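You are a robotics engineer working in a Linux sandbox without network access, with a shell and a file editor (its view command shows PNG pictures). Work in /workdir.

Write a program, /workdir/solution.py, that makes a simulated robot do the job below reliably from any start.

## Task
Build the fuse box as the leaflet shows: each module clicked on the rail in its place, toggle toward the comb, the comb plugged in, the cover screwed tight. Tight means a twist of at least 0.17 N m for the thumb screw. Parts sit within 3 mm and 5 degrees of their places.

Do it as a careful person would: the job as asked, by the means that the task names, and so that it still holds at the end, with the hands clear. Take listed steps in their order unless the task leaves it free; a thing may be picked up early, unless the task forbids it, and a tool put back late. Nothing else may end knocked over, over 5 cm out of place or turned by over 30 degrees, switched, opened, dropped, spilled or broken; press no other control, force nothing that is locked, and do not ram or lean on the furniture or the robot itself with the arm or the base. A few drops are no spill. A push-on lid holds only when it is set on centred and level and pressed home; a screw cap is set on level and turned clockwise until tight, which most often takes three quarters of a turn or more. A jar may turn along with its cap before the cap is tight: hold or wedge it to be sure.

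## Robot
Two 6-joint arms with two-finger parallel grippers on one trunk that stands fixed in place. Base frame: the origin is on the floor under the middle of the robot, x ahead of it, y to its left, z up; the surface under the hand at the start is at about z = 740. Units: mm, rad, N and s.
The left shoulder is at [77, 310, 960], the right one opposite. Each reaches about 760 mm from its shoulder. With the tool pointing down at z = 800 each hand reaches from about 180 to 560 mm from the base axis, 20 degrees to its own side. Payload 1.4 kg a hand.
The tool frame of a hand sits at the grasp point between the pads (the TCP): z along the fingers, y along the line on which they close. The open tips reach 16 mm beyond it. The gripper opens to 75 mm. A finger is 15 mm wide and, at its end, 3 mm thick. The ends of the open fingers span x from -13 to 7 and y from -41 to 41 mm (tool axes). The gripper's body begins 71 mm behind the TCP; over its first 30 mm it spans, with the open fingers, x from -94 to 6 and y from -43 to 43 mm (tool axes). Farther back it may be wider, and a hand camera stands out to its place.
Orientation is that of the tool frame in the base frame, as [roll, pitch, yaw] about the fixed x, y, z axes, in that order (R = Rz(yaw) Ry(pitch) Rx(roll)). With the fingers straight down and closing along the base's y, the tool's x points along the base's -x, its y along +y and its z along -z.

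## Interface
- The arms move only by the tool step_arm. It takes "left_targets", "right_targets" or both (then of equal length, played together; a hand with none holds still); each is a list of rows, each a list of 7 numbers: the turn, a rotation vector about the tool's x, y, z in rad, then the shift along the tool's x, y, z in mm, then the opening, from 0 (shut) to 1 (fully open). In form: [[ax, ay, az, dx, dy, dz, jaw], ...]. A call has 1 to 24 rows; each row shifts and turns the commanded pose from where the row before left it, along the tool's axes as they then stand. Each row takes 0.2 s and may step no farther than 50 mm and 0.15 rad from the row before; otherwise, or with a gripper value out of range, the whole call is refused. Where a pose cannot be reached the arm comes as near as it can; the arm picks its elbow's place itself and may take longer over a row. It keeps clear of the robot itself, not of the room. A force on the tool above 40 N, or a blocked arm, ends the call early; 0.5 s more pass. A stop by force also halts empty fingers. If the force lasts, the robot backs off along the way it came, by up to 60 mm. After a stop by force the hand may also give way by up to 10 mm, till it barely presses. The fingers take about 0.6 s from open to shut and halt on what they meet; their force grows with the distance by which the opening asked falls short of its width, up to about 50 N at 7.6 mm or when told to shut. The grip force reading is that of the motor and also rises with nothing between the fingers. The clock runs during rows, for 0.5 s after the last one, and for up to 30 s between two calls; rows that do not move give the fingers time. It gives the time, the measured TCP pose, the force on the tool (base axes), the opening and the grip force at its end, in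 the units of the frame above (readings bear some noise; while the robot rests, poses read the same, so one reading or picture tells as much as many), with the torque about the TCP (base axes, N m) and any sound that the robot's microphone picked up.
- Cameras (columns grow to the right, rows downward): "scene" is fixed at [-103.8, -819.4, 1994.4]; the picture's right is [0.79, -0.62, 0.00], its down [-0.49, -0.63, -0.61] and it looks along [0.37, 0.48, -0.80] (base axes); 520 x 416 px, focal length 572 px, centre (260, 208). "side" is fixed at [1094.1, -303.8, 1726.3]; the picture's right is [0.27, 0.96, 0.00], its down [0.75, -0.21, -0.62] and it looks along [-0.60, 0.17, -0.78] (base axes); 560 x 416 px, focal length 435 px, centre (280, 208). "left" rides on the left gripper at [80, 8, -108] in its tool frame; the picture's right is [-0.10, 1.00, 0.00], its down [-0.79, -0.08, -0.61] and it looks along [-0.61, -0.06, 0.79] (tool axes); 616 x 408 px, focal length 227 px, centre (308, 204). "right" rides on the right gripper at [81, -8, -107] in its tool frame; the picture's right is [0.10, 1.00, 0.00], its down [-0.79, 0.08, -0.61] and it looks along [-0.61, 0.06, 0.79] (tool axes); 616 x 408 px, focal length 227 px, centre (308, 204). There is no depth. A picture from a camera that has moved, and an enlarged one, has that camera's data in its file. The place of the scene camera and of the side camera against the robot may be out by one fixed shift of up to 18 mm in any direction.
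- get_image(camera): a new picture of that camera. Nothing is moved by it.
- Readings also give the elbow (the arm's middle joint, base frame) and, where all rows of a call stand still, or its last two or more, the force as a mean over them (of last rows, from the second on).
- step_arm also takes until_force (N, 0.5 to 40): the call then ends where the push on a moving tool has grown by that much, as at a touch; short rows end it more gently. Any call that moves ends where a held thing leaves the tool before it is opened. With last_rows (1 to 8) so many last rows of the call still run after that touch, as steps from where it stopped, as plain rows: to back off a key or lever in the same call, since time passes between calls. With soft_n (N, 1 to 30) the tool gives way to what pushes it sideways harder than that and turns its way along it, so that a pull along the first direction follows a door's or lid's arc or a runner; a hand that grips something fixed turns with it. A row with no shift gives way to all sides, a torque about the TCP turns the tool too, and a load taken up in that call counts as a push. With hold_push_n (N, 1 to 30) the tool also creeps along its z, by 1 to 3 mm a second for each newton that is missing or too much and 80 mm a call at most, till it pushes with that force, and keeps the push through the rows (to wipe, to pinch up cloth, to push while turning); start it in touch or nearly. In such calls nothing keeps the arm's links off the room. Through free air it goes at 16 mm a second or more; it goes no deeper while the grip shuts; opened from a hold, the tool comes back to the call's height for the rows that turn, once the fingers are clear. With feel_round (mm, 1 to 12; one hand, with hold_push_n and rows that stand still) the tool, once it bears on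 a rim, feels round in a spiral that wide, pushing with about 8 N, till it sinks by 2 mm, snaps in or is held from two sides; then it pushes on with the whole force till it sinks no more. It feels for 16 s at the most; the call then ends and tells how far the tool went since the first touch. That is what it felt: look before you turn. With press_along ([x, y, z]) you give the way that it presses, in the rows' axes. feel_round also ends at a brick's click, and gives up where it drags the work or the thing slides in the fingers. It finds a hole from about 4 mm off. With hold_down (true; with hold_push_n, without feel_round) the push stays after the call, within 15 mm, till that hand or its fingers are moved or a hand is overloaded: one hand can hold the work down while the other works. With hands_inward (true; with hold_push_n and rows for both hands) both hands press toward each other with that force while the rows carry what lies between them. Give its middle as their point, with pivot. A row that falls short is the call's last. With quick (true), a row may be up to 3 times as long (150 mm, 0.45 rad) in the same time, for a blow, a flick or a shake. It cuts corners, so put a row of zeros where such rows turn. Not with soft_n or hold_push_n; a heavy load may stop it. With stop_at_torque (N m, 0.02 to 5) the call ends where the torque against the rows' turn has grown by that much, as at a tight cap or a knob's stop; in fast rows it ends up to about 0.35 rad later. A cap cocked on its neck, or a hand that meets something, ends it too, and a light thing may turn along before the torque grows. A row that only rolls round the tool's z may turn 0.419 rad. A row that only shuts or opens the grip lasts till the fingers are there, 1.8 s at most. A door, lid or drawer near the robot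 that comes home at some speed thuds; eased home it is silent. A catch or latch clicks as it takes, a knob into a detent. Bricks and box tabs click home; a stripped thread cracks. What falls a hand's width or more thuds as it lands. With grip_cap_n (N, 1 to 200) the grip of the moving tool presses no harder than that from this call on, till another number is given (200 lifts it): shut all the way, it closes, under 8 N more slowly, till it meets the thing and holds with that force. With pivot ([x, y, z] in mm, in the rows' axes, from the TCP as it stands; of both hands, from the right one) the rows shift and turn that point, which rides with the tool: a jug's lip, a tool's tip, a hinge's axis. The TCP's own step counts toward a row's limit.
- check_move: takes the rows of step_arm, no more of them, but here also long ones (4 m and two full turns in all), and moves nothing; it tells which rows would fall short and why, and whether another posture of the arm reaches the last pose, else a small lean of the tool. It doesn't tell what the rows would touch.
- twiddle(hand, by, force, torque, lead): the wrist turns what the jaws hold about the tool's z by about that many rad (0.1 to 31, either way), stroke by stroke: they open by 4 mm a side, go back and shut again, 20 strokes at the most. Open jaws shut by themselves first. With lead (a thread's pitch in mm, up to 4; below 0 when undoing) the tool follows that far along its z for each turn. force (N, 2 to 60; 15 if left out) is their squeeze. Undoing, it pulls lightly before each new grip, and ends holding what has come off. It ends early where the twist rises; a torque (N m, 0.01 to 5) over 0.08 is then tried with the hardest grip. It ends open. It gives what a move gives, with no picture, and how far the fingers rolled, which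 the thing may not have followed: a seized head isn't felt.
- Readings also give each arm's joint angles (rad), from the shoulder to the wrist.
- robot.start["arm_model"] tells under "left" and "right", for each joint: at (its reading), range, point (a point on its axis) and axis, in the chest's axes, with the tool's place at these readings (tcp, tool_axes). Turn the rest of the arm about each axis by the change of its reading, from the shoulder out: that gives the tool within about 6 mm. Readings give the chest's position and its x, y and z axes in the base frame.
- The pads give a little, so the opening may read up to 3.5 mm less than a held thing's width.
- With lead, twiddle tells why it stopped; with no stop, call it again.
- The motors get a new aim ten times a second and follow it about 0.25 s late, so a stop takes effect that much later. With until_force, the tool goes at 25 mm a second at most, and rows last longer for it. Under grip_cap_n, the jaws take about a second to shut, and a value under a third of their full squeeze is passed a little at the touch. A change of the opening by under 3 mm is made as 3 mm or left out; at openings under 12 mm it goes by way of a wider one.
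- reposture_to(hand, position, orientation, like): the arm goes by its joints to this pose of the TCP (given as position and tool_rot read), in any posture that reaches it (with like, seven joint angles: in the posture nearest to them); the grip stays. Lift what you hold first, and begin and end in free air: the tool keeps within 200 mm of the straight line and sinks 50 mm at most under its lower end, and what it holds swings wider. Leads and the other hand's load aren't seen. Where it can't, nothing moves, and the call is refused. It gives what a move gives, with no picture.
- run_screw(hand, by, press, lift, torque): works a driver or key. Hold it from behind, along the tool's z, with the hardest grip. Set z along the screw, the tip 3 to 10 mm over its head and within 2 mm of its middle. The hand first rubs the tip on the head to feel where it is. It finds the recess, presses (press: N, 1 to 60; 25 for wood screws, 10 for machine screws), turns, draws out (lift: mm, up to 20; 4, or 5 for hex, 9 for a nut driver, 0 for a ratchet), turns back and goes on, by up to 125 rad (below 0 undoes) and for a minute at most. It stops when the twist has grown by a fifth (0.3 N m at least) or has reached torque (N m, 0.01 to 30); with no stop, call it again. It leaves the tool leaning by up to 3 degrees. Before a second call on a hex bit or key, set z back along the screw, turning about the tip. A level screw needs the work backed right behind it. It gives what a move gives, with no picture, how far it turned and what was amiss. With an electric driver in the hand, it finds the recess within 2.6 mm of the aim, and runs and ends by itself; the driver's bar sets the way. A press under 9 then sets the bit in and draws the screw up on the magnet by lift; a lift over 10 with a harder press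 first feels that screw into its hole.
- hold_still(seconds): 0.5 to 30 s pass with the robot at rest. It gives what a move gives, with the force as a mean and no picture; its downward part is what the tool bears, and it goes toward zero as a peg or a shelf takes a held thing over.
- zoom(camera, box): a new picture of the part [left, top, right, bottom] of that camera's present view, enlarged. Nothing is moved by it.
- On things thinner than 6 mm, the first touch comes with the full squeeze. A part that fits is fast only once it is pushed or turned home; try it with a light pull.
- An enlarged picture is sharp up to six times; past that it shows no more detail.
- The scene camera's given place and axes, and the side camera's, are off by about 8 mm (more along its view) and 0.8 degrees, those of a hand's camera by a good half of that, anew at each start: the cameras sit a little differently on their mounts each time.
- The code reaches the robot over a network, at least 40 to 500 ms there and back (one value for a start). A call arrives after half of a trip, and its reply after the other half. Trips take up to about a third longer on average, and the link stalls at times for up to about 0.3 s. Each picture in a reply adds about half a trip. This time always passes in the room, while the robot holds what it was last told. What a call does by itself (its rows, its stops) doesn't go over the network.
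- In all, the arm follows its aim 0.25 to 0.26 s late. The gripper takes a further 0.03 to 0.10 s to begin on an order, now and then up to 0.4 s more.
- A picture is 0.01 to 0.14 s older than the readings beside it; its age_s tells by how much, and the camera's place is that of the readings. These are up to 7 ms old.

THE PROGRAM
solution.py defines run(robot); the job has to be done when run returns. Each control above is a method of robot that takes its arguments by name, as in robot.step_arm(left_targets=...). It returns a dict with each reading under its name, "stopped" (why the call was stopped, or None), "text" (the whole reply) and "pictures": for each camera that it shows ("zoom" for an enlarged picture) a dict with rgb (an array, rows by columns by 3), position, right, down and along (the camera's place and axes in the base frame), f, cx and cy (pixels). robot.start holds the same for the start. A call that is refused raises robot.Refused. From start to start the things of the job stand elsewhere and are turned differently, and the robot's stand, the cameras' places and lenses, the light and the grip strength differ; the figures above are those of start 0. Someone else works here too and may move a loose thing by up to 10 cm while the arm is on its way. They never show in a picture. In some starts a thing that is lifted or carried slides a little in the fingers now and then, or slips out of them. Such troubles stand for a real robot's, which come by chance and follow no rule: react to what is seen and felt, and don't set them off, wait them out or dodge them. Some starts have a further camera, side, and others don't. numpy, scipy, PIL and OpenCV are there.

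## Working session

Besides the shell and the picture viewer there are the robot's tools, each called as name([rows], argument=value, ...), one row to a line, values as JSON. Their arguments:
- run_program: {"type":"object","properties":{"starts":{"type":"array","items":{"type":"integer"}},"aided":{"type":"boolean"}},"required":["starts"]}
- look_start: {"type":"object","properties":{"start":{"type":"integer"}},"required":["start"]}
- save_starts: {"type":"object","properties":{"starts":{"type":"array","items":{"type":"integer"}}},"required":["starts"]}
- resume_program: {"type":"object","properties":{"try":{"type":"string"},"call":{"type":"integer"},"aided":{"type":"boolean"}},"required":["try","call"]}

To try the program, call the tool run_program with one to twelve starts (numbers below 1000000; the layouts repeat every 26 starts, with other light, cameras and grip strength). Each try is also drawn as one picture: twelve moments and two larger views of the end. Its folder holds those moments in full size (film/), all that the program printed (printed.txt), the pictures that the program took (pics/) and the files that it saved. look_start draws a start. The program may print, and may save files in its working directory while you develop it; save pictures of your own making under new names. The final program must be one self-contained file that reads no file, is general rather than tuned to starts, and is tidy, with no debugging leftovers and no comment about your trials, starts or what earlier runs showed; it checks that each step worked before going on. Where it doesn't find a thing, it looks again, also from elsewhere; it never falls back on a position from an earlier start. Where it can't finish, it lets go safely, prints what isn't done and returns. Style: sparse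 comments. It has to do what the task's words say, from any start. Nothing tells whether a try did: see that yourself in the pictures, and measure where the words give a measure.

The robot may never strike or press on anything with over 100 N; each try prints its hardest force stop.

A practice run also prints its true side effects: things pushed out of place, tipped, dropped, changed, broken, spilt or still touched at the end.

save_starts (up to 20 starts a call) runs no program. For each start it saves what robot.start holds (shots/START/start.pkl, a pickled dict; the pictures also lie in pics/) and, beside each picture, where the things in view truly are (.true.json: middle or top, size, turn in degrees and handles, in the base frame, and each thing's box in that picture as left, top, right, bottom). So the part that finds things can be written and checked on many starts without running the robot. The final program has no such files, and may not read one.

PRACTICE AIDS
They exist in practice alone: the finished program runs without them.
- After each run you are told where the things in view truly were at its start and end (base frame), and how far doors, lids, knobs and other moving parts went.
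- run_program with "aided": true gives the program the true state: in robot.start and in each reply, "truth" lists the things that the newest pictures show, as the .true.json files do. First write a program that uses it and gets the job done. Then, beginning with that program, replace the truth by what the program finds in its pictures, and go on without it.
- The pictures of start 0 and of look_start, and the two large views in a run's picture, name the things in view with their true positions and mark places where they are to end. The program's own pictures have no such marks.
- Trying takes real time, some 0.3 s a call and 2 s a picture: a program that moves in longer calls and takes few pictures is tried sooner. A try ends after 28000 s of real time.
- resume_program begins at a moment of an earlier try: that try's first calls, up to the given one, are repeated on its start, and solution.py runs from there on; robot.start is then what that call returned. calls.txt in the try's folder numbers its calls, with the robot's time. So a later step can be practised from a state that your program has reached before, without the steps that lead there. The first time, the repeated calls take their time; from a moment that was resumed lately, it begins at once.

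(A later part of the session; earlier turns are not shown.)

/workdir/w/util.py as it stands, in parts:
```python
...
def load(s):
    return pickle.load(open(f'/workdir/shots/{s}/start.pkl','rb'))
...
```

```bash
cd /workdir/w; cat src/e_arm.py src/f_scene.py
```

```text
from d_fit import *
from c_models import *

# ---------------------------------------------------------------- arms

def pose_error(goal, T):
    return np.concatenate([goal[:3, 3] - T[:3, 3], rotvec(goal[:3, :3] @ T[:3, :3].T)])


class Arm:
    """One arm. Its joints are soft and stick, so motor aims lead the wanted angles by the learnt friction."""

    SLACK = np.array([4.0, 1.6, 0.3, 0.6, 2.1, 1.2]) / 1000
    SCATTER = np.array([1.0, 2.5, 6.0, 3.0, 2.0, 2.0]) / 1000
    STIFFNESS = np.array([80.0, 80.0, 80.0, 40.0, 10.0, 10.0])
    CHOICES = [np.flatnonzero(c) for c in itertools.product((0, 1), repeat=6)][1:]

    def __init__(self, robot, name):
        self.robot, self.name, self.sign = robot, name, 1 if name == "left" else -1
        start = robot.start
        self.kin = Kinematics(start["arm_model"][name], np.array(start["chest position"]))
        self.offset, self.slack = np.zeros(6), np.zeros(6)
        self.lead = np.array([[-5, -33, -22, -19, -15, -12], [5, 27, 17, 16, 18, 12]]) / 1000
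        self.motors = None
        self.read(start)
        self.aim, self.jaw = self.motors.copy(), self.width
        picture = start["pictures"][name]
        self.lens, self.frame = picture["f"], np.array(np.shape(picture["rgb"])[1::-1], float)
        self.mount = self.told_mount = inv(self.kin.forward(self.motors)) @ camera_pose(picture)
        self.part = self.grasp = None
        self.gains = np.ones(3)

    def read(self, reply):
        n = self.name
        told = pose(reply[n + "_position"], Rotation.from_euler("xyz", reply[n + "_tool_rot"]).as_matrix())
        self.update(told, self.kin.angles(reply[n + "_joint angles"]))
        self.reply, self.width = reply, float(reply[n + "_grip_width"])
        self.force = np.array(reply.get(n + "_mean force") or reply[n + "_ft_force"], float)

    def update(self, told, q):
        w = np.repeat([1 / 0.2, 1000], 3)
        J = self.kin.jacobian(q) * w[:, None]
        q = q + np.linalg.solve(J.T @ J + 1e6 * np.eye(6), J.T @ (w * pose_error(told, self.kin.forward(q))))
        if self.motors is not None:
            self.slack = np.clip(self.slack - (q - self.motors), -self.SLACK, self.SLACK)
        self.motors = q

    def resync(self, goal=None):
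        """After the robot has changed the motor aim by itself: gives it a known one again."""
        aim = self.kin.clamp((self.q if goal is None else self.kin.inverse(goal)[0]) - self.offset)
        T = self.kin.forward(aim)
        try:
            self.read(self.robot.reposture_to(hand=self.name, position=T[:3, 3].tolist(), like=self.kin.readings(aim),
                                              orientation=Rotation.from_matrix(T[:3, :3]).as_euler("xyz").tolist()))
            self.aim = aim
        except self.robot.Refused as why:
            print("resync refused", why)
            self.aim = self.motors.copy()

    def look(self, points=None, border=12.0, most=4.0):
        """A picture from the hand camera, enlarged to just hold the given points."""
        box = None
        if points is not None:
            local = apply(inv(self.T @ self.mount), points)
            local[:, 2] = np.maximum(local[:, 2], 40)
            uv, pad = local[:, :2] / local[:, 2:] * self.lens + self.frame / 2, border * self.lens / local[:, 2:]
            low, high = np.maximum((uv - pad).min(axis=0), 0), np.minimum((uv + pad).max(axis=0), self.frame)
            share = max(((high - low) / self.frame).max(), 1 / most)
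            if share < 0.9:
                corner = np.clip((low + high - share * self.frame) / 2, 0, (1 - share) * self.frame)
                box = [*corner, *(corner + share * self.frame)]
        return self.view(self.picture(box))

    def scan(self):
        """The upper two thirds of the hand camera's view, pieced together from enlarged pictures."""
        w, h = self.frame / 3
        tiles = [[self.picture([x * w, y * h, (x + 1) * w, (y + 1) * h]) for x in range(3)] for y in range(2)]
        return self.view(dict(tiles[0][0], rgb=np.vstack([np.hstack([tile["rgb"] for tile in row]) for row in tiles])))

    def picture(self, box=None):
        if box is None:
            picture = self.robot.get_image(camera=self.name)["pictures"][self.name]
        else:
            picture = self.robot.zoom(camera=self.name, box=[float(v) for v in box])["pictures"]["zoom"]
        self.update(camera_pose(picture) @ inv(self.told_mount), self.motors)
        return picture

    def view(self, picture):
        view = View(picture, Guess(self.T @ self.mount), self.gains)
        view.arm, view.joints = self, self.motors + self.slack
        view.riders = [(shape, inv(self.mount), 1.2) for shape in (fingers(self.width), PALM)]
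        return view

    @property
    def q(self):
        return self.motors + self.offset + self.slack

    @property
    def T(self):
        return self.kin.forward(self.q)

    def send(self, aims, still=0, **options):
        """Plays motor aims, one row or more for each. Returns why the robot stopped them, if it did."""
        rows, ends, at = [], [], self.aim
        before = self.kin.forward(at)
        for aim in list(aims) + [aims[-1] if len(aims) else at] * still:
            aim = self.kin.clamp(aim)
            mm, rad = gap(before, self.kin.forward(aim))
            parts = max(1, math.ceil(max(mm / 45, rad / 0.135)))
            for k in range(1, parts + 1):
                ends.append(at + (aim - at) * k / parts)
                T = self.kin.forward(ends[-1])
                step = inv(before) @ T
                rows.append([float(v) for v in (*rotvec(step), *step[:3, 3], min(1.0, max(0.0, self.jaw / 75)))])
                before = T
            at = aim
        for k in range(0, len(rows), 24):
            reply = self.robot.step_arm(**{self.name + "_targets": rows[k:k + 24]}, **options)
            self.aim = ends[min(k + 24, len(rows)) - 1]
            self.read(reply)
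            if reply["stopped"]:
                return reply["stopped"]
        return None

    def aim_for(self, q, way):
        """Motor aims that bring the joints to q, coming the given ways; a joint with no way rests."""
        lead = np.where(way > 0, self.lead[1], np.where(way < 0, self.lead[0], self.lead.mean(axis=0)))
        return q - self.offset + np.where(way == 0, -self.slack, way * self.SLACK) + lead

    def learn(self, way, before, rate):
        lag, moved = self.aim - self.motors, (self.motors - before) * way > 0.0015
        for j in np.flatnonzero(way):
            k = int(way[j] > 0)
            if moved[j]:
                self.lead[k, j] += rate * np.clip(lag[j] - self.lead[k, j], -0.02, 0.02)
            elif lag[j] * way[j] > self.lead[k, j] * way[j]:
                self.lead[k, j] += np.clip(lag[j] - self.lead[k, j], -0.006, 0.006)

    def follow(self, path, free=True, **options):
        """Runs through joint angles, one row each."""
        here, way, aims, before = self.q, np.zeros(6), [], self.motors
        for k, q in enumerate(path):
            ahead = path[min(k + 2, len(path) - 1)] - here
            turned = np.where(np.abs(ahead) > 0.002, np.sign(ahead), way)
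            if not aims:
                aims.append(self.aim_for(here, turned))
            way, here = turned, q
            aims.append(self.aim_for(q, way))
        stop = self.send(aims, still=1, **options)
        if free and not stop:
            self.learn(way, before, 0.4)
        return stop

    def trim(self, goal, weights, point):
        """One small step toward a pose, by the joints that do it most surely."""
        T = self.T
        error = pose_error(goal @ shift(*point), T @ shift(*point)) * weights
        J = self.kin.jacobian(self.q)
        J[:3] += np.cross(J[3:].T, T[:3, :3] @ point).T
        J *= weights[:, None]
        doubt = np.sum(J * J, axis=0) * self.SCATTER ** 2
        best, step = error @ error, np.zeros(6)
        for joints in self.CHOICES:
            A = J[:, joints]
            d = np.linalg.solve(A.T @ A + 400 * np.eye(len(joints)), A.T @ error)
            cost = np.sum((error - A @ d) ** 2) + doubt[joints].sum()
            if cost < best:
                best, step = cost, np.zeros(6)
                step[joints] = d
        if not step.any():
            return False
        way, before = np.sign(step), self.motors
        self.send([self.aim_for(self.q, way), self.aim_for(self.q + step, way)], still=1)
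        self.learn(way, before, 0.7)
        return True

    def settle(self, goal, across=0.7, height=1.2, deg=0.8, point=(0, 0, 0), tries=5):
        """Trims the pose until a point on the tool is within the tolerances."""
        weights, point = 1 / np.array([across, across, height] + [deg * DEG] * 3), np.array(point, float)
        for _ in range(tries):
            if np.abs(pose_error(goal @ shift(*point), self.T @ shift(*point)) * weights).max() < 1:
                return True
            if not self.trim(goal, weights, point):
                break
        return False

    def line(self, goal, mm=25.0, start=None):
        start = self.T if start is None else start
        far, angle = gap(start, goal)
        n = max(1, math.ceil(max(far / mm, angle / (mm * 0.004))))
        return [self.kin.inverse(blend(start, goal, k / n))[0] for k in range(1, n + 1)]

    def slide(self, goal, mm=25.0, **options):
        return self.follow(self.line(goal, mm), **options)

    def grip(self, width, **options):
        self.jaw = width
        return self.send([self.aim], **options)

    def find_mount(self):
        """Finds where the camera sits from the outline of the fingers at two openings."""
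        hand, shots = Guess(np.eye(4), 5, 0.45, self.told_mount[:3, 3]), []
        for width in (75, 25):
            self.grip(width)
            view = View(self.picture(np.array([1, 1, 2, 2]) / 3 * np.tile(self.frame, 2)), Guess(self.told_mount))
            shots.append((view, fingers(self.width), hand, [(PALM, shift(3, 0, 16), 0)]))
        fit(shots, 14)
        fit(shots, 3)
        self.mount = inv(hand.T) @ self.told_mount
from e_arm import *

# ---------------------------------------------------------------- what is where

class Thing:
    """rests: the ways it can lie, as turns about x and y, likeliest first; spins: its symmetry about z;
    mark: a paint that gives it away, where that lies, and its least and greatest area."""

    def __init__(self, name, shape, mark, rests=((0, 0),), spins=1, goal=None):
        self.name, self.shape, self.mark, self.goal = name, shape, mark, goal
        self.rests = [rot(X * a * DEG) @ rot(Y * b * DEG) for a, b in rests]
        self.spins = [turn(Z * 2 * math.pi * k / spins) for k in range(spins)]
        self.T, self.seated = None, False

    def turns(self, rest):
        """Distinct orientations in one way of lying, a few millimetres apart."""
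        full = 2 * math.pi / (len(self.spins) if abs(rest[2, 2]) > 0.99 else 1)
        steps = math.ceil(full / max(7 * DEG, min(30 * DEG, 9 / self.shape.radius)))
        return [rot(Z * full * k / steps) @ rest for k in range(steps)]

    @property
    def middle(self):
        return apply(self.T, self.shape.middle)

    def resting(self, R, xy, level=TABLE):
        middle = R @ self.shape.middle
        return pose((xy[0] - middle[0], xy[1] - middle[1], level - (self.shape.corners @ R[2]).min()), R)

    def flattened(self, T):
        """The pose turned to lie flat, if it nearly does."""
        up = max((R[2] @ S[:3, :3] for R in self.rests for S in self.spins), key=lambda v: v @ T[2, :3])
        if angle_between(up, T[2, :3]) > 11 * DEG:
            return None
        return turn(rotvec(swing(T[:3, :3] @ up, Z)), apply(T, self.shape.middle)) @ T


class Calibration:
    """Kalman filter over the joint offsets and camera tilts of both arms, with the box as the landmark."""

    SPREAD = np.array([15, 30, 30, 40, 30, 40, 6, 6, 6]) / 1000
    JITTER = np.array([1.5, 1.5, 2.0, 2.0, 2.0, 2.0]) / 1000

    def __init__(self, arms, box):
        self.arms, self.box = arms, box
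        self.P = np.diag(np.concatenate([self.SPREAD, self.SPREAD, [0, 0, 0]]) ** 2)
        self.forget_box()

    def forget_box(self):
        self.P[18:], self.P[:, 18:] = 0, 0
        self.P[18:, 18:] = np.diag([80, 80, 0.5]) ** 2

    def slopes(self, view, point):
        """How a point that is fixed to the camera moves with each unknown of its arm."""
        places, axes, T = view.arm.kin.chain(view.joints + view.arm.offset)
        places, axes = np.vstack([places] + [T[:3, 3]] * 3), np.vstack([axes, T[:3, :3].T])
        return np.vstack([np.cross(axes, point - places).T, axes.T])

    def doubt(self, view, point):
        own = 9 * self.arms.index(view.arm)
        J = self.slopes(view, point)[:3]
        return math.sqrt(np.trace(J @ self.P[own:own + 9, own:own + 9] @ J.T))

    def correct(self, view, seen):
        """Takes in where a view shows the box. Returns how surprising that was."""
        arm, box, own = view.arm, self.box, 9 * self.arms.index(view.arm)
        relative, about = inv(view.eye.T) @ seen.T, shift(*seen.about)
        self.P[own:own + 6, own:own + 6] += np.eye(6) * 0.0005 ** 2
        offset, mount, place, d = arm.offset, arm.mount, box.T, np.zeros(21)
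        for k in range(3):
            T = view.eye.T @ relative @ about
            J, H = self.slopes(view, T[:3, 3]), np.zeros((6, 21))
            H[:, own:own + 9], H[[0, 1, 5], [18, 19, 20]] = -J, 1
            noise = seen.covariance + (J[:, :6] * self.JITTER ** 2) @ J[:, :6].T + np.diag([0.4] * 3 + [0.003] * 3) ** 2
            error = pose_error(T, box.T @ about) + H @ d
            S = np.linalg.inv(H @ self.P @ H.T + noise)
            surprise = math.sqrt(error @ S @ error / 6)
            if k == 0 and surprise > 3.5:
                self.forget_box()
                S = np.linalg.inv(H @ self.P @ H.T + noise)
                if error @ S @ error / 6 > 16:
                    return surprise
            gain = self.P @ H.T @ S
            d = gain @ error
            arm.offset, arm.mount = offset + d[own:own + 6], turn(d[own + 6:own + 9]) @ mount
            box.T = shift(d[18], d[19]) @ turn(Z * d[20], apply(place, seen.about)) @ place
            view.eye.T = arm.kin.forward(view.joints + arm.offset) @ arm.mount
        other, d = self.arms[1 - own // 9], d[9 - own:18 - own]
        other.offset, other.mount = other.offset + d[:6], turn(d[6:]) @ other.mount
        self.P = self.P - gain @ H @ self.P
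        self.P = (self.P + self.P.T) / 2
        return surprise


def shifted_guesses(view, shape, T, mm, turns, others):
    """Poses near T, best first, that a coarse search over shifts and turns suggests."""
    middle = apply(T, shape.middle)
    finder = Finder(view, shape, middle, mm)
    found = [finder.slide(turn(Z * deg * DEG, middle) @ T, others) for deg in turns]
    return [T for _, T in sorted(found, key=lambda f: -f[0])]


class Scene:
    def __init__(self, robot):
        self.arms = [Arm(robot, "left"), Arm(robot, "right")]
        self.box = Thing("box", BOX, ("yellow", (36, 38, FLOOR), 100, 900))
        self.boards = [Thing("breaker board", BREAKER_BOARD, ("wood", (16, -56, 12), 4000, 70000)),
                       Thing("cover board", COVER_BOARD, ("wood", (-40, 0, 12), 4000, 99000))]
        self.bars = [Thing(c + " bar", BARS[c], (c, (0, 0, 18), 250, 3200), ((0, 0), (90, 0), (180, 0), (0, 90)), 2,
                           shift(e * SOCKET_X, SOCKET_Y, FLOOR)) for c, e in (("blue", -1), ("green", 1))]
        sides, ends = ((0, 90), (0, -90)), ((90, 0), (-90, 0))
        self.module = Thing("earth leakage module", MODULE, ("white", (0, 0, 32), 1200, 11000), sides + ((0, 0),) + ends,
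                            goal=shift(-3 * PITCH, RAIL_Y, SEAT))
        self.breakers = [Thing(c + " breaker", BREAKERS[c], (c, (0, 0, 66), 100, 2200), ((0, 0),) + sides + ends,
                               goal=shift((k - 1.5) * PITCH, RAIL_Y, SEAT)) for k, c in enumerate(RATINGS)]
        self.comb = Thing("comb", COMB, ("black", (0, -10, 17), 350, 3800), ((90, 0), (0, 0), (-133, 0), (35, 0)),
                          goal=shift(PITCH / 2, RAIL_Y + PIN_Y, SEAT + SHOULDER - PIN))
        self.cover = Thing("cover", COVER, ("yellow", (-85, 56, COVER_TOP), 70, 600), goal=shift(0, 0, POST_TOP + 3 - COVER_TOP))
        self.screws = [Thing("thumb screw", SCREW, ("black", (0, 0, 24), 170, 1000), ((0, 0), (180, 0), (61, 0), (90, 0)), 12,
                             shift(e * POST_X, 0, POST_TOP + 3 - 18)) for e in (-1, 1)]
        self.parts = self.bars + [self.module] + self.breakers + [self.comb, self.cover] + self.screws
        self.things = [self.box] + self.boards + self.parts
        self.calibration = Calibration(self.arms, self.box)

    def place_of(self, thing):
        for arm in self.arms:
            if arm.part is thing:
                return arm.T @ arm.grasp
        return self.box.T @ thing.goal if thing.seated else thing.T

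    def solids(self, without=(), swell=0.0):
        return [(t.shape, self.place_of(t), swell) for t in self.things if t not in without and self.place_of(t) is not None]

    def see_box(self, view, mm=6.0):
        """Fits the box in a view and updates the calibration. Returns the box's pose as that view shows it."""
        box, others = self.box, self.solids([self.box], 2.0)
        mm = max(mm, min(60, 2.5 * self.calibration.doubt(view, box.middle)))
        tries = shifted_guesses(view, BOX, box.T, mm, (0, -4, 4), others)[:2] + [box.T] if mm > 9 else [box.T]
        best, seen = 0.33, None
        for T in tries:
            for reach in (min(mm, 12), 4):
                guess = Guess(T, 20, 5, BOX.middle)
                fit([(view, BOX, guess, others)], reach)
                T = guess.T
            score, count = agreement(view, BOX, T, others)
            if score > best and count > 60:
                best, seen = score, guess
        if seen is None:
            print("box not seen", score, count)
            return None
        relative = inv(view.eye.T) @ seen.T
        before = pose_error(seen.T, box.T)
        surprise = self.calibration.correct(view, seen)
        print("box", view.arm.name, round(best, 2), "off", before[:3], before[3:] * 1000, "surprise", round(surprise, 1))
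        return view.eye.T @ relative

    def dropped(self, thing, T, eye):
        """The pose moved along the line of sight until it rests on the table or a board."""
        boards = [inv(b.T) for b in self.boards if b.T is not None]
        if thing in self.parts and len(boards) < len(self.boards):
            return T
        ray, moved = apply(T, thing.shape.middle) - eye, T
        for _ in range(2):
            points = apply(moved, thing.shape.skin)
            floor = np.full(len(points), TABLE)
            for board, back in zip(self.boards, boards if thing in self.parts else []):
                floor[np.all(np.abs(apply(back, points)[:, :2]) < board.shape.high[:2] - 2, axis=1)] = TABLE + 12
            moved = shift(*ray * (floor - points[:, 2]).max() / min(ray[2], -20)) @ moved
        return moved if abs(moved[2, 3] - T[2, 3]) < 18 else T

    def fit_resting(self, view, thing, T, mm, others):
        """Fits a thing that may lean, and takes it to lie flat unless that fits worse."""
        shape, eye, score = thing.shape, view.eye.T[:3, 3], 0.0
        if thing in self.parts:
            free = Guess(self.dropped(thing, T, eye), (15, 15, 4), (5, 5, 12), shape.middle)
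            fit([(view, shape, free, others)], mm)
            score, T, mm = agreement(view, shape, free.T, others)[0], free.T, 3
        flat = thing.flattened(T)
        if flat is not None:
            bound = Guess(self.dropped(thing, flat, eye), (15, 15, 2.5), (0.6, 0.6, 12), shape.middle)
            fit([(view, shape, bound, others)], mm)
            flat_score = agreement(view, shape, bound.T, others)[0]
            if flat_score > score - 0.04:
                return flat_score, bound.T
        return score, T

    def track(self, view, thing, mm=6.0):
        """Corrects the pose of a resting thing. Returns how well the view shows it there."""
        others = self.solids([thing], 1.0)
        tries = [thing.T] + (shifted_guesses(view, thing.shape, thing.T, mm, (0, -10, 10), others)[:2] if mm > 6 else [])
        score, T = max((self.fit_resting(view, thing, T, min(mm, 5), others) for T in tries), key=lambda f: f[0])
        print("track", thing.name, round(score, 2), pose_error(T, thing.T)[:3], "z", round(apply(T, thing.shape.corners)[:, 2].min(), 1))
        if score > 0.3:
            thing.T = T
        return score

    def see_held(self, view, mm=4.0, deg=5.0):
        """Corrects the pose of the part in the fingers. Returns how well the view shows it there."""
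        arm = view.arm
        shape, own = arm.part.shape, copy.copy(view)
        own.eye = Guess(arm.mount)
        guess = Guess(arm.grasp, (mm, 0.7, mm), (1.5, deg, 1.5), apply(inv(arm.grasp), (0, 0, 6)))
        fit([(own, shape, guess, [])], mm)
        score = agreement(own, shape, guess.T)[0]
        print("held", arm.part.name, round(score, 2), guess.offset()[:3], guess.offset()[3:] * 1000)
        if score > 0.28:
            arm.grasp = guess.T
        return score

    def search(self, view, thing, uv, mm, others, rests):
        """For each way of lying, the best pose of a thing whose mark shows at a pixel, with its score."""
        shape, point, tries = thing.shape, thing.mark[1], []
        finder = Finder(view, shape, view.on_level(uv, TABLE + point[2]), mm)
        for rank, rest in enumerate(rests):
            for R in thing.turns(rest):
                T = thing.resting(R, (0, 0), TABLE + 6 * (thing in self.parts))
                mark = apply(T, point)
                score, T = finder.slide(shift(*view.on_level(uv, mark[2]) - mark) @ T, others)
                tries.append((score, rank, T))
        tries.sort(key=lambda t: -t[0])
        found = []
        for rank in range(len(rests)):
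            own = [T for score, r, T in tries if r == rank and score > max(0.04, (0.75 if rank else 0.55) * tries[0][0])]
            fits = [self.fit_resting(view, thing, T, np.clip(shape.radius / 8, 3, 14), others) for T in own[:2 if rank else 4]]
            for _, T in sorted(fits, key=lambda f: -f[0])[:1 if rank else 2]:
                score, T = self.fit_resting(view, thing, T, 3, others)
                found.append((score, 0.04 * min(rank, 2), T))
        return found

    def sightings(self, views, thing, others, at=None):
        """Patches that may be a thing's mark and that no known thing accounts for, the best seen first."""
        paint, point, least, most = thing.mark
        known = [(s, T, 3.0) for s, T, _ in others if paint == "wood" or s not in (BREAKER_BOARD, COVER_BOARD)]
        out = []
        for view in views:
            for uv, area in view.blobs(paint) if at is None else [(view.project(at), None)]:
                p = view.on_level(uv, TABLE + 6 + point[2]) if at is None else at
                scale, ray = view.scale(p), unit(p - view.eye.T[:3, 3])
                if area and not (150 < p[0] < 800 and abs(p[1]) < 740 and least < area / scale ** 2 < most):
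                    continue
                if view.inside(uv) and not view.hidden(1.5 * apply(inv(view.eye.T), [p]), known if area else [])[0]:
                    rim = view.project(p + min(thing.shape.radius, 110) * np.array([X, -X, Y, -Y, 0.5 * Z, 0 * Z]))
                    shown = view.inside(rim) & ~view.hidden(view.rays(rim) * 400, [])
                    out.append((min(scale, 2.4) * ray[2] ** 2 * shown.mean() ** 2, view, uv, p))
        return sorted(out, key=lambda s: -s[0])

    def support(self, views, thing, T, others):
        """How well all views together bear out a pose."""
        total, weight = 0.0, 0.35
        for view in views:
            outline = Outline(view, thing.shape, T, others)
            if outline.count > 15:
                guess = Guess(T, (5, 5, 3), 0.8, thing.shape.middle)
                fit([(view, thing.shape, guess, others)], 7)
                score, count = agreement(view, thing.shape, guess.T, others)
                share = min(1.0, count / 120) * min(1.0, view.scale(T[:3, 3]) / 1.7) * outline.shown
                total, weight = total + share * score, weight + share
        return total / weight

    def detect(self, views, thing, rests=None, at=None):
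        """Finds a thing in any of the views. Returns how well they show it."""
        others, best, tried = self.solids([thing], 1.0), (0.0, None), []
        reach = 16 if thing not in self.boards else 100 if at is None else 40
        for _, view, uv, p in self.sightings(views, thing, others, at)[:16]:
            near = [v for v, q in tried if np.linalg.norm(p - q) < 2 * reach]
            if view in near or len(near) > 2:
                continue
            tried.append((view, p))
            found = self.search(view, thing, uv, reach, others, rests or thing.rests)
            top = max((score for score, _, _ in found), default=0)
            for score, penalty, T in found:
                if score > max(0.28, top - 0.1) and clearance([(thing.shape, shift(z=4) @ T)], others) > -5:
                    best = max(best, (self.support(views, thing, T, others) - penalty, T), key=lambda f: f[0])
            if best[0] > 0.42:
                break
        if best[0] > 0.2:
            thing.T = best[1]
        print("detect", thing.name, round(best[0], 2), len(tried))
        return best[0]
```

```bash
cd /workdir/w; cat exp/dev.py exp/off.py exp/t4.py exp/t6.py exp/par.sh; cat exp/viz.py; ls ../runs | tr '\n' ' '; ls ../shots | tr '\n' ' '
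```

```text
import sys,pickle,time
sys.path[:0]=['/workdir/w/src','/workdir/w','/workdir/w/exp']
from f_scene import *
from base import down,rpose
from util import tile
np.set_printoptions(precision=1,suppress=True,linewidth=170)
def jpath(a,T,rate=.09,bump=0):
    q0=a.q;q1,m=a.kin.inverse(T);n=int(np.abs(q1-q0).max()/rate+bump*12)+3
    if m<0.02: print('MARGIN',m,q1*1000)
    return [q0+(q1-q0)*(i+1)/n-np.eye(6)[1]*bump*min(1,1.6*math.sin(math.pi*(i+1)/n)) for i in range(n)]
def go(a,T,bump=0): return a.follow(jpath(a,T,bump=bump))
def err(a,T): e=pose_error(T,a.T);e[3:]*=1000;return e
N=[0]
def snap(view,items,name=''):
    im=cv2.resize(view.rgb,None,fx=1.5,fy=1.5,interpolation=cv2.INTER_CUBIC)
    for shape,T,others in items:
        o=Outline(view,shape,T,others,most=300)
        if not o.count: continue
        o.measure(view,0,3); s=np.max(o.fits*np.exp(-.5*(o.offsets/1.2)**2),1)
        for p,q in zip((o.uv+.5)*1.5-.5,s): cv2.circle(im,(int(p[0]*16),int(p[1]*16)),14,(0,255,0) if q>.3 else (255,0,255),-1,cv2.LINE_AA,4)
    cv2.putText(im,f'{N[0]} {name}',(5,22),0,.7,(255,255,0),2);cv2.imwrite(f'snap{N[0]:03d}.jpg',im[...,::-1]);N[0]+=1
def tr(robot,name,near=None):
    L=[t for t in robot.start['truth'] if t['name']==name]
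    return min(L,key=lambda t:np.linalg.norm(np.array(t['centre'][:2])-near)) if near is not None else L[0]
def setup(robot,xy=None,yaw=None):
    S=Scene(robot)
    if xy is None: b=tr(robot,'fuse box');xy=b['centre'][:2];yaw=b['yaw']
    S.box.T=pose([*xy,740],rot(Z*yaw*DEG))
    for a in S.arms:
        a.find_mount();print(a.name,'mount',pose_error(a.mount,a.told_mount)[:3]);e=a.sign;c=S.box.middle
        for yw,tilt,dist in((0,3,250),(-60,15,170),(55,22,170)):
            hd=heading(c-[60,e*300,0])/DEG;d=rot(Z*(hd+yw*e)*DEG)@X
            T=down([0,0,0],hd+yw*e,tilt,hd);ray=T[:3,:3]@unit([-.35,0,1]);eye=c-ray*(dist+130);T[:3,3]=eye-T[:3,:3]@a.mount[:3,3]
            while a.kin.inverse(T)[1]<.05: T=turn(rot(Z*hd*DEG)@-Y*.03,c)@T
            go(a,T);v=a.look(apply(S.box.T,BOX.corners),25);B=S.see_box(v,15)
        go(a,down([270,e*400,1000],0,10));print(a.offset*1000)
    print('box at',S.box.T[:3,3],heading(S.box.T[:3,0])/DEG)
    return S
def save_state(S,name='state.pkl'):
    pickle.dump(dict(P=S.calibration.P,arms=[{k:v for k,v in a.__dict__.items() if k in('offset','slack','lead','aim','jaw','mount','told_mount','grasp','lens','frame')}|{'part':S.things.index(a.part) if a.part else None} for a in S.arms],things=[(t.T,t.seated) for t in S.things]),open(name,'wb'))
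def load_state(robot,name,start):
    st=pickle.load(open(f'/workdir/shots/{start}/start.pkl','rb'));now=robot.start
    class R: pass
    r=R();r.start=st;S=Scene(r);D=pickle.load(open(name,'rb'));S.calibration.P=D['P']
    for a,d in zip(S.arms,D['arms']):
        a.robot=robot;a.motors=None;a.read(now);a.__dict__.update(d);a.part=S.things[d['part']] if d['part'] is not None else None
    for t,(T,s) in zip(S.things,D['things']): t.T,t.seated=T,s
    return S
def drag(S,a,goal):
    B=S.box.T;best=None
    for tilt,roll,flip in itertools.product(range(-45,46,5),(0,5,10,15),(1,-1)):
        G=turn(Y*tilt*DEG,(0,-83.5,35))@turn(X*roll*DEG,(0,-83.5,35))@tool_pose((0,-83.5,44),-Z,Y*flip)
        m=min(a.kin.inverse(T@G)[1] for T in(B,goal));c=abs(tilt)/30+roll/8
        if m>.1 and(best is None or c<best[0]):best=(c,G,tilt,roll,flip)
    print('drag grasp',best[2:]);G=best[1];a.grip(30);go(a,B@G@shift(0,0,-60),.15)
    v=a.look();S.see_box(v);snap(v,[(BOX,S.box.T,[])]);B=S.box.T
    a.slide(B@G,12);print('at wall',err(a,B@G));a.grip(0,grip_cap_n=35);print('width',a.width)
    for k in(1,2,3,4):
        a.follow(a.line(blend(B,goal,k/4)@G,18),free=False);print('drag',err(a,blend(B,goal,k/4)@G),a.force)
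    S.box.T=level(a.T@inv(G));S.calibration.forget_box();a.send([a.aim_for(a.q,np.zeros(6))]);a.grip(30);a.slide(shift(0,0,90)@a.T)
    v=a.look();S.see_box(v,25);snap(v,[(BOX,S.box.T,[])]);print('box at',S.box.T[:3,3],heading(S.box.T[:3,0])/DEG)

def level(T): return pose([T[0,3],T[1,3],740],rot(Z*heading(T[:3,0])))
def sound(a):
    t=[l for l in a.reply['text'].splitlines() if not l.startswith(('t:','left','right','chest'))];return t
def pick(S,a,th,G,width,bump=.2,cap=50,lift=70):
    a.jaw=min(75,width+22);go(a,th.T@G@shift(0,0,-75),bump)
    v=a.look(apply(th.T,th.shape.corners),30);S.track(v,th,25)
    a.slide(th.T@G@shift(0,0,-30),15);v=a.look(apply(th.T,th.shape.corners));S.track(v,th);snap(v,[(th.shape,th.T,S.solids([th]))],'pick')
    a.settle(th.T@G@shift(0,0,-28),1.2,3,1.5);a.slide(th.T@G,10);a.settle(th.T@G,1.2,1.5,1.5,tries=2);print('at grasp',err(a,th.T@G))
    a.grip(0,grip_cap_n=cap);print('width',a.width,a.reply[a.name+'_finger_force']);a.part=th;a.grasp=inv(G);T=inv(a.T)@th.T;a.grasp=pose(T[:3,3]+[0,(a.grasp[1,3]-T[1,3]),0],a.grasp[:3,:3])
    a.slide(shift(0,0,lift)@a.T,15);v=a.look(apply(a.T@a.grasp,th.shape.corners));S.see_held(v);S.see_held(v,2);snap(v,[(th.shape,a.T@a.grasp,[])],'held')
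def push(a,F,q0,still=2):
    J=a.kin.jacobian(a.q)[:3]/1000
    st=a.send([q0+J.T@F/a.STIFFNESS],still=still)
    return st
def rel(S,a,B=None):
    B=S.box.T if B is None else B;E=inv(B@a.part.goal)@a.T@a.grasp;return np.r_[E[:3,3],rotvec(E)*1000]
from dev import *
from util import *
STARTS=[0,2,6,7,9,11,13,14,17,20,22,25]
class Fake: pass
def offline(s):
    D=pickle.load(open(f'/workdir/runs/014_start{s}/survey.pkl','rb'))
    r=Fake();r.start=D['start'];S=Scene(r);V={'scan':[],'box':[]}
    for a,m in zip(S.arms,D['mounts']): a.mount=m
    for d in D['views']:
        a=S.arms[d['arm']=='right'];a.motors=d['joints'];a.slack=np.zeros(6);a.width=d['width'];V[d['kind']].append(a.view(d['pic']))
    return S,V['scan'],V['box'],truth(s)
def overlay(v,shape,T,others=(),size=300,pad=1.15):
    m=apply(T,shape.middle);c=v.project(m);r=shape.radius*v.scale(m)*pad;k=size/(2*r)
    im=cv2.warpAffine(v.rgb,np.float32([[k,0,(r-c[0])*k],[0,k,(r-c[1])*k]]),(size,size),flags=cv2.INTER_CUBIC);raw=im.copy()
    o=Outline(v,shape,T,others,most=200)
    if o.count:
        o.measure(v,0,3);s=np.max(o.fits*np.exp(-.5*(o.offsets/1.2)**2),1)
        for p,q in zip((o.uv-c+r)*k,s): cv2.circle(im,(int(p[0]*16),int(p[1]*16)),14,(0,255,0) if q>.3 else (255,0,255),-1,cv2.LINE_AA,4)
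        cv2.putText(im,f'{s.mean():.2f}',(3,16),0,.55,(255,255,0),2)
    return raw,im
from off import *
import io,contextlib
np.set_printoptions(precision=2)
def tpose(t,z=740): return pose([*t['centre'][:2],z],rot(Z*t['yaw']*DEG))
def eye(v): v.eye.T=v.arm.kin.forward(v.joints+v.arm.offset)@v.arm.mount
def calib(s,quiet=True):
    S,V,B,T=offline(s);b=[t for t in T if t['name']=='fuse box'][0];S.box.T=tpose(b)
    with contextlib.redirect_stdout(io.StringIO() if quiet else sys.stdout):
        for v in B+V:
            eye(v)
            if v.inside(v.project(S.box.middle),-50): S.see_box(v,15)
    for v in V+B: eye(v)
    return S,V,B,T,b
if __name__=='__main__':
  for s in STARTS:
    t0=time.time();S,V,B,T,b=calib(s,s!=2);o=[]
    for a in S.arms:
        W=[];F=[]
        for v in B:
            if v.arm is a:
                P=apply(S.box.T,[(x,y,FLOOR) for x in range(-95,96,5) for y in(-60,-50,-40,15,22)]);uv=v.project(P);ok=v.inside(uv)&~v.hidden(apply(inv(v.eye.T),P),[])
                c=v.sample(uv[ok][:,None])[:,0];W.append(c[c.max(1)<240])
        for v in V:
            if v.arm is a: F.append(v.rgb[700:800,760:850].reshape(-1,3))
        W=np.median(np.vstack(W),0);F=np.vstack(F).mean(0);o+=[W/W.mean(),F/F.mean()]
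    print(s,*o,np.round(S.box.T[:2,3]-b['centre'][:2],0),round(heading(S.box.T[:3,0])/DEG-b['yaw'],1),round(time.time()-t0))
from t4 import *
np.set_printoptions(precision=0)
NAME={'box':'fuse box','blue bar':'neutral bar','green bar':'earth bar','comb':'busbar comb','cover':'fuse box cover'}
def white(S,B):
    for a in S.arms:
        W=[]
        for v in B:
            if v.arm is a:
                P=apply(S.box.T,[(x,y,FLOOR) for x in range(-95,96,5) for y in(-60,-50,-40,15,22)]);uv=v.project(P);ok=v.inside(uv)&~v.hidden(apply(inv(v.eye.T),P),[])
                c=v.sample(uv[ok][:,None])[:,0];W.append(c[c.max(1)<240])
        W=np.median(np.vstack(W),0);a.gains=np.array([.96,1.005,1.035])*W.mean()/W
def report(S,th,T,b,extra=''):
    name=NAME.get(th.name,'rail breaker' if th.name.endswith('breaker') else th.name);L=[t for t in T if t['name']==name]
    if th.T is None: return f'{th.name} MISSING'
    if not L: return ''
    P=tpose(b)@inv(S.box.T)@th.T;m=apply(P,th.shape.middle);t=min(L,key=lambda t:np.linalg.norm(m-t['centre']));e=m-t['centre'];tilt=angle_between(P[:3,2],Z)/DEG
    dy=wrap(heading(P[:3,0])-t['yaw']*DEG)/DEG
    if len(th.spins)==2: dy=(dy+90)%180-90
    if len(th.spins)>2 or th is S.module: dy=0
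    bad=np.linalg.norm(e[:2])>16 or abs(e[2])>5 or abs(tilt-t['tilt'])>6 or abs(dy)>6
    return f'{th.name} {e} tilt {tilt:.0f}/{t["tilt"]} dyaw {dy:.0f} {extra}' if bad else ''
if __name__=='__main__':
  for s in [int(x) for x in sys.argv[1:]] or STARTS:
    S,V,B,T,b=calib(s);white(S,B);t0=time.time();sc=[];out=[]
    for v in V: v.balance(v.arm.gains)
    for th in [S.cover]+S.breakers+S.boards+S.bars+[S.module,S.comb]+S.screws:
        t1=time.time()
        with contextlib.redirect_stdout(io.StringIO()):
            k=S.detect(V,th,th.rests[:1] if th in S.breakers else None,np.array([*np.mean([t.middle for t in S.breakers if t.T is not None],0)[:2],752]) if th is S.boards[0] else None)
        sc.append(f'{k*100:.0f}/{time.time()-t1:.0f}');out.append(report(S,th,T,b,f'score {k:.2f}'))
    print(s,*sc,'t',round(time.time()-t0),'|',' | '.join(o for o in out if o),flush=True)
    pickle.dump([t.T for t in S.things],open(f'det{s}.pkl','wb'))
export OMP_NUM_THREADS=1; python $1 0 2 6 7 9 11 > a.log 2>&1 & python $1 13 14 17 20 22 25 > b.log 2>&1; wait; cat a.log b.log
import sys; sys.path.insert(0,'/workdir/w/src'); sys.path.insert(0,'/workdir/w')
from base import *
from util import *
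from d_fit import *
def draw(view,items,k=1,crop=None,thin=False):
    im=cv2.resize(view.rgb,None,fx=k,fy=k,interpolation=cv2.INTER_CUBIC); allp=[]
    for shape,T,others in items:
        o=Outline(view,shape,T,others,most=500)
        if not o.count: continue
        o.measure(view,0,3); s=np.max(o.fits*np.exp(-.5*(o.offsets/1.2)**2),1); allp.append(o.uv)
        for p,q in zip((o.uv+.5)*k-.5,s): cv2.circle(im,(int(p[0]*16),int(p[1]*16)),12,(0,255,0) if q>.3 else (255,0,255),-1,cv2.LINE_AA,4)
    if crop and allp:
        p=np.vstack(allp)*k; a=np.maximum(p.min(0)-crop,0).astype(int); b=(p.max(0)+crop).astype(int); im=im[a[1]:b[1],a[0]:b[0]]
    return im
def fitsize(im,w,h):
    k=min(w/im.shape[1],h/im.shape[0]); return cv2.resize(im,None,fx=k,fy=k,interpolation=cv2.INTER_AREA if k<1 else cv2.INTER_CUBIC)
def dimfit(build,P,free,obs,mm=2.5,iters=4,prior=2.0):
    """obs: list of (view, guess, others[,build]); jointly fits dims and poses"""
    for it in range(iters):
        sh={}
        def shp(b,k=None):
            if (b,k) not in sh: sh[b,k]=b(P if k is None else {**P,k:P[k]+0.01})
            return sh[b,k]
        H=np.eye(len(free))/prior**2; g=np.zeros(len(free)); sc=[]
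        for ob in obs:
            v,G,oth=ob[:3]; b=ob[3] if len(ob)>3 else build; S=shp(b)
            fit([(v,S,G,oth)],1.5)
            o=Outline(v,S,G.T,oth,most=700)
            if o.count<10: continue
            px=max(2,mm*v.scale(apply(G.T,S.middle))); o.measure(v,0,int(px)+1); sc.append(o.score())
            W=apply(G.T,o.points); sl=edge_slopes(v,o,W)
            Jp=np.hstack([sl,np.cross(W-G.centre(),sl)]); Jd=np.zeros((o.count,len(free)))
            for i,k in enumerate(free):
                S2=shp(b,k); c1=np.vstack([s.corners for s in S.solids]); c2=np.vstack([s.corners for s in S2.solids])
                if 'idx' not in S.__dict__:
                    off=np.cumsum([0]+[len(s.corners) for s in S.solids])
                    S.idx=np.array([[off[n]+np.abs(s.corners-e[j]).sum(1).argmin() for j in (0,1)] for n,s in enumerate(S.solids) for e in s.edges])
                dc=(c2-c1)/0.01; ii=S.idx[o.edge]; dp=dc[ii[:,0]]*(1-o.share[:,None])+dc[ii[:,1]]*o.share[:,None]
                Jd[:,i]=np.sum(sl*(dp@G.T[:3,:3].T),1)
            w=o.fits*np.exp(-.5*(o.offsets/(0.6*px))**2); j=w.argmax(1); r=o.offsets[np.arange(o.count),j]; w=w.max(1); w=w/(w+.2)/4
            A=Jp.T@(Jp*w[:,None])+G.weight; B=Jp.T@(Jd*w[:,None]); Ai=np.linalg.inv(A)
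            H+=Jd.T@(Jd*w[:,None])-B.T@Ai@B; g+=Jd.T@(w*r)-B.T@Ai@(Jp.T@(w*r))
        d=np.linalg.solve(H,g)
        for k,x in zip(free,d): P[k]+=x*1.2
        mm=max(mm*0.8,0.6)
    sd=np.sqrt(np.diag(np.linalg.inv(H)))
    print('score',np.round(np.mean(sc),3),' '.join(f'{k}={P[k]:.2f}({s:.2f})' for k,s in zip(free,sd)))
    return P
from c_models import *
def plot(series,w=420,h=330):
    ims=[]
    for title,curves in series:
        im=np.full((h,w,3),255,np.uint8); P=np.vstack(curves); lo,hi=P.min(0),P.max(0)+1e-9
        for c,col in zip(curves,[(200,0,0),(0,0,220),(0,150,0),(0,0,0)]):
            q=((np.array(c)-lo)/(hi-lo)*[w-30,-(h-50)]+[15,h-15]).astype(np.int32); cv2.polylines(im,[q],False,col,1,cv2.LINE_AA)
            for p in q: cv2.circle(im,tuple(int(x) for x in p),2,col,-1)
        cv2.putText(im,f'{title} x {lo[0]:.1f}..{hi[0]:.1f} y {lo[1]:.1f}..{hi[1]:.1f}',(5,15),0,.5,(0,0,0),1); ims.append(im)
    return ims
def fingers(w):
    return [Shape([Solid([(x,e*y,z) for x,z,t in((7,16,3),(-4,16,3),(7,-60,24),(-80,-60,24)) for y in(w/2,w/2+t)],'black')]) for e in(-1,1)]+[Shape([block((-94,8),60,(-190,-60),'black')])]
def wide(v,S,T,mm=50):
    F=Finder(v,1); H=[]
    for a in(-5,0,5):
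        T1=turn(Z*a*DEG,T[:3,3])@T; s,px=F.slide(S,T1,mm); C=v.eye.T
        r0=v.rays(v.project(apply(T1,S.middle))); r1=v.rays(v.project(apply(T1,S.middle))+px)
        H.append((s,turn(rotvec(swing(C[:3,:3]@r0,C[:3,:3]@r1)),C[:3,3])@T1))
    out=[]
    for s,T1 in sorted(H,key=lambda h:-h[0])[:2]+[(0,T)]:
        G=Guess(T1,15,4); fit([(v,S,G,[])],12); G=Guess(G.T,15,4); fit([(v,S,G,[])],5); out.append((agreement(v,S,G.T)[0],G))
    return max(out,key=lambda o:o[0])
def groupfit(P,free,groups,mm=2.,iters=4,prior=2.,anchor=None):
    """groups: list of (guess,[(view,build,others)])"""
    for it in range(iters):
        sh={}
        def shp(b,k=None):
            if (b,k) not in sh: sh[b,k]=b(P if k is None else {**P,k:P[k]+0.01})
            return sh[b,k]
        H=np.eye(len(free))/prior**2; g=np.zeros(len(free)); sc=[]
        for G,obs in groups:
            fit([(v,shp(b),G,oth) for v,b,oth in obs],1.5)
            A=G.weight.copy();B=np.zeros((6,len(free)));ga=-G.weight@G.offset()
            for v,b,oth in obs:
                S=shp(b);o=Outline(v,S,G.T,oth,most=500)
                if o.count<10: continue
                px=max(2,mm*v.scale(apply(G.T,S.middle))); o.measure(v,0,int(px)+1); sc.append(o.score())
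                W=apply(G.T,o.points); sl=edge_slopes(v,o,W)
                Jp=np.hstack([sl,np.cross(W-G.centre(),sl)]); Jd=np.zeros((o.count,len(free)))
                for i,k in enumerate(free):
                    S2=shp(b,k); c1=np.vstack([s.corners for s in S.solids]); c2=np.vstack([s.corners for s in S2.solids])
                    if 'idx' not in S.__dict__:
                        off=np.cumsum([0]+[len(s.corners) for s in S.solids])
                        S.idx=np.array([[off[n]+np.abs(s.corners-e[j]).sum(1).argmin() for j in (0,1)] for n,s in enumerate(S.solids) for e in s.edges])
                    dc=(c2-c1)/0.01; ii=S.idx[o.edge]; dp=dc[ii[:,0]]*(1-o.share[:,None])+dc[ii[:,1]]*o.share[:,None]
                    Jd[:,i]=np.sum(sl*(dp@G.T[:3,:3].T),1)
                w=o.fits*np.exp(-.5*(o.offsets/(0.6*px))**2); j=w.argmax(1); r=o.offsets[np.arange(o.count),j]; w=w.max(1); w=w/(w+.2)/4
                A+=Jp.T@(Jp*w[:,None]);B+=Jp.T@(Jd*w[:,None]);H+=Jd.T@(Jd*w[:,None]);g+=Jd.T@(w*r);ga+=Jp.T@(w*r)
            Ai=np.linalg.inv(A);H-=B.T@Ai@B;g-=B.T@Ai@ga
        d=np.linalg.solve(H,g)
        for k,x in zip(free,d): P[k]+=x
        mm=max(mm*0.8,0.5)
    sd=np.sqrt(np.diag(np.linalg.inv(H)))
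    print('score',np.round(np.mean(sc),3),' '.join(f'{k}={P[k]:.2f}({s:.2f})' for k,s in zip(free,sd)))
002_start6 004_start2 005_start2 005_start21 006_start2 006_start25 006_start7 007_start2 007_start7 008_start10 008_start2 009_start10 010_start0 010_start1 010_start13 010_start17 010_start25 010_start3 010_start4 010_start5 010_start8 011_start1 012_start13 013_start13 014_start0 014_start11 014_start13 014_start14 014_start17 014_start2 014_start20 014_start22 014_start25 014_start6 014_start7 014_start9 0 1 10 11 12 13 14 15 16 17 18 19 2 20 21 22 23 24 25 3 4 5 6 7 8 9 
```

View /workdir/start0/pics/000_side.png

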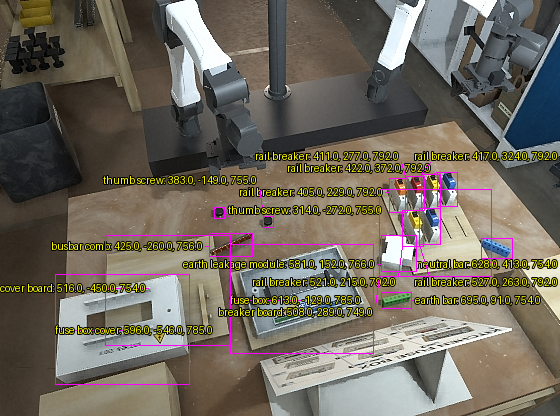

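```bash
cd /workdir/w; cat util.py; sed -n 1,60p exp/base.py; python -c "
import json
for t in json.load(open('/workdir/shots/0/pics/000_side.true.json')) if True else []: print(t)
" 2>&1 | head -30; ls /workdir/shots/0 /workdir/shots/0/pics
```

```text
import pickle, json, glob, numpy as np, cv2
def load(s):
    return pickle.load(open(f'/workdir/shots/{s}/start.pkl','rb'))
def truth(s):
    out={}
    for f in glob.glob(f'/workdir/shots/{s}/pics/*.true.json'):
        for t in json.load(open(f))['things']:
            out[(t['name'],tuple(t['centre']))]=t
    return sorted(out.values(), key=lambda t:t['name'])
def save(name, rgb, k=1):
    if k!=1: rgb=cv2.resize(rgb,None,fx=k,fy=k,interpolation=cv2.INTER_CUBIC if k>1 else cv2.INTER_AREA)
    cv2.imwrite(f'/workdir/w/{name}', rgb[...,::-1])
def tile(ims, cols):
    h=max(i.shape[0] for i in ims); w=max(i.shape[1] for i in ims)
    rows=(len(ims)+cols-1)//cols
    o=np.zeros((rows*h,cols*w,3),np.uint8)
    for k,i in enumerate(ims):
        o[k//cols*h:k//cols*h+i.shape[0],k%cols*w:k%cols*w+i.shape[1]]=i
    return o
def pics_of(run,h='right'):
    return [l for l in pickle.load(open(f'/workdir/runs/{run}/{h}.pkl','rb')) if l['tag']=='pic']
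def loadpic(f):
    c=json.load(open(f.replace('.png','.json'))); c={k:np.array(v) if isinstance(v,list) else v for k,v in c.items()}
    c['rgb']=cv2.imread(f)[...,::-1].copy(); return c
def prj(c,P):
    d=np.asarray(P,float)-c['position'];z=d@c['along']
    return np.stack([c['cx']+c['f']*(d@c['right'])/z,c['cy']+c['f']*(d@c['down'])/z],-1)
def ortho(cs,T,xr,yr,k=4,grid=10):
    xs=np.arange(xr[0],xr[1],1/k);ys=np.arange(yr[1],yr[0],-1/k)
    G=np.stack([*np.meshgrid(xs,ys),np.zeros((len(ys),len(xs)))],-1)@T[:3,:3].T+T[:3,3]
    out=np.zeros(G.shape,np.uint8)
    for c in cs:
        uv=(prj(c,G)-0.5).astype(np.float32);H,W=c['rgb'].shape[:2]
        ok=(uv[...,0]>0)&(uv[...,0]<W-1)&(uv[...,1]>0)&(uv[...,1]<H-1)
        out[ok]=cv2.remap(c['rgb'],uv[...,0],uv[...,1],cv2.INTER_CUBIC)[ok]
    for x in range(int(np.ceil(xr[0]/grid))*grid,int(xr[1]),grid):
        for y in range(int(np.ceil(yr[0]/grid))*grid,int(yr[1]),grid):
            cv2.circle(out,(int((x-xr[0])*k),int((yr[1]-y)*k)),2 if (x%50==0 and y%50==0) else 1,(255,0,255),-1)
        if x%20==0: cv2.putText(out,str(x),(int((x-xr[0])*k)-8,12),0,0.4,(255,255,0),1)
    for y in range(int(np.ceil(yr[0]/grid))*grid,int(yr[1]),grid):
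        if y%20==0: cv2.putText(out,str(y),(0,int((yr[1]-y)*k)+4),0,0.4,(255,255,0),1)
    return out
import sys, pickle, time
sys.path.insert(0,'/workdir/w/src')
from a_geom import *
np.set_printoptions(precision=3,suppress=True,linewidth=170)
def rpose(r,h): return pose(r[h+'_position'],Rotation.from_euler('xyz',r[h+'_tool_rot']).as_matrix())
def down(p,yaw=0,tilt=0,tdir=0):
    ax=np.array([math.sin(tdir*DEG),-math.cos(tdir*DEG),0])
    return pose(p,rot(ax*tilt*DEG)@rot(Z*yaw*DEG)@Kinematics.DOWN)
class A:
    def __init__(s,robot,h):
        s.robot=robot;s.h=h;s.r=robot.start;s.k=Kinematics(robot.start['arm_model'][h],np.array(robot.start['chest position']))
        s.cmd=rpose(s.r,h);s.jaw=s.r[h+'_grip_width']/75;s.log=[]
    def T(s): return rpose(s.r,s.h)
    def rec(s,tag): s.log.append(dict(tag=tag,cmd=s.cmd.copy(),r={k:v for k,v in s.r.items() if k!='pictures'}))
    def repo(s,T):
        s.r=s.robot.reposture_to(hand=s.h,position=T[:3,3].tolist(),orientation=Rotation.from_matrix(T[:3,:3]).as_euler('xyz').tolist(),like=s.k.readings(s.k.inverse(T)[0]))
        s.cmd=T.copy();s.rec('repo')
    def path(s,Ts,still=0,**kw):
        rows=[]
        for T in Ts:
            D=inv(s.cmd)@T; rows.append([*rotvec(D),*D[:3,3],s.jaw]); s.cmd=T.copy()
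        rows+=[[0,0,0,0,0,0,s.jaw]]*still
        for i in range(0,len(rows),24):
            s.r=s.robot.step_arm(**{s.h+'_targets':[[float(x) for x in r] for r in rows[i:i+24]]},**kw)
            if s.r['stopped']: print('STOP',s.r['stopped']); break
        s.rec('path')
    def go(s,T,mm=30,rad=0.12,still=0,**kw):
        d,a=gap(s.cmd,T); n=max(1,math.ceil(max(d/mm,a/rad)))
        s.path([blend(s.cmd,T,(i+1)/n) for i in range(n)],still,**kw)
    def grip(s,w,**kw):
        s.jaw=w/75; s.path([s.cmd],**kw)
    def pic(s,cam=None,box=None):
        cam=cam or s.h
        p=s.robot.zoom(camera=cam,box=[float(b) for b in box])['pictures']['zoom'] if box is not None else s.robot.get_image(camera=cam)['pictures'][cam]
        s.log.append(dict(tag='pic',cam=cam,pic=p,cmd=s.cmd.copy(),r={k:v for k,v in s.r.items() if k!='pictures'})); return p
    def zoomat(s,cam,P,k=6):
        c=s.robot.start['pictures'][cam] if cam in('scene','side') else s.pic(cam)
        d=np.array(P,float)-c['position'];z=d@c['along'];u=c['cx']+c['f']*(d@c['right'])/z;v=c['cy']+c['f']*(d@c['down'])/z
        H,W=c['rgb'].shape[:2];w=W/k;h=H/k
        u=np.clip(u,w/2,W-w/2);v=np.clip(v,h/2,H-h/2)
        return s.pic(cam,[u-w/2,v-h/2,u+w/2,v+h/2])
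    def dump(s): pickle.dump(s.log,open(s.h+'.pkl','wb'))
ARMS=[]
_init=A.__init__
def _i(s,*a): _init(s,*a); ARMS.append(s)
A.__init__=_i
def saved(f):
    def run(robot):
        try: f(robot)
        finally:
            for a in ARMS: a.dump()
    return run
def jm(R,q,still=0,rate=0.05):
    q0=R.k.inverse(R.cmd)[0]; N=int(np.abs(q-q0).max()/rate)+1
    R.path([R.k.forward(q0+(q-q0)*(i+1)/N) for i in range(N)],still=still)
time_s
things
/workdir/shots/0:
pics
start.pkl

/workdir/shots/0/pics:
000_left.json
000_left.png
000_left.true.json
000_right.json
000_right.png
000_right.true.json
000_scene.json
000_scene.png
000_scene.true.json
000_side.json
000_side.png
000_side.true.json
```

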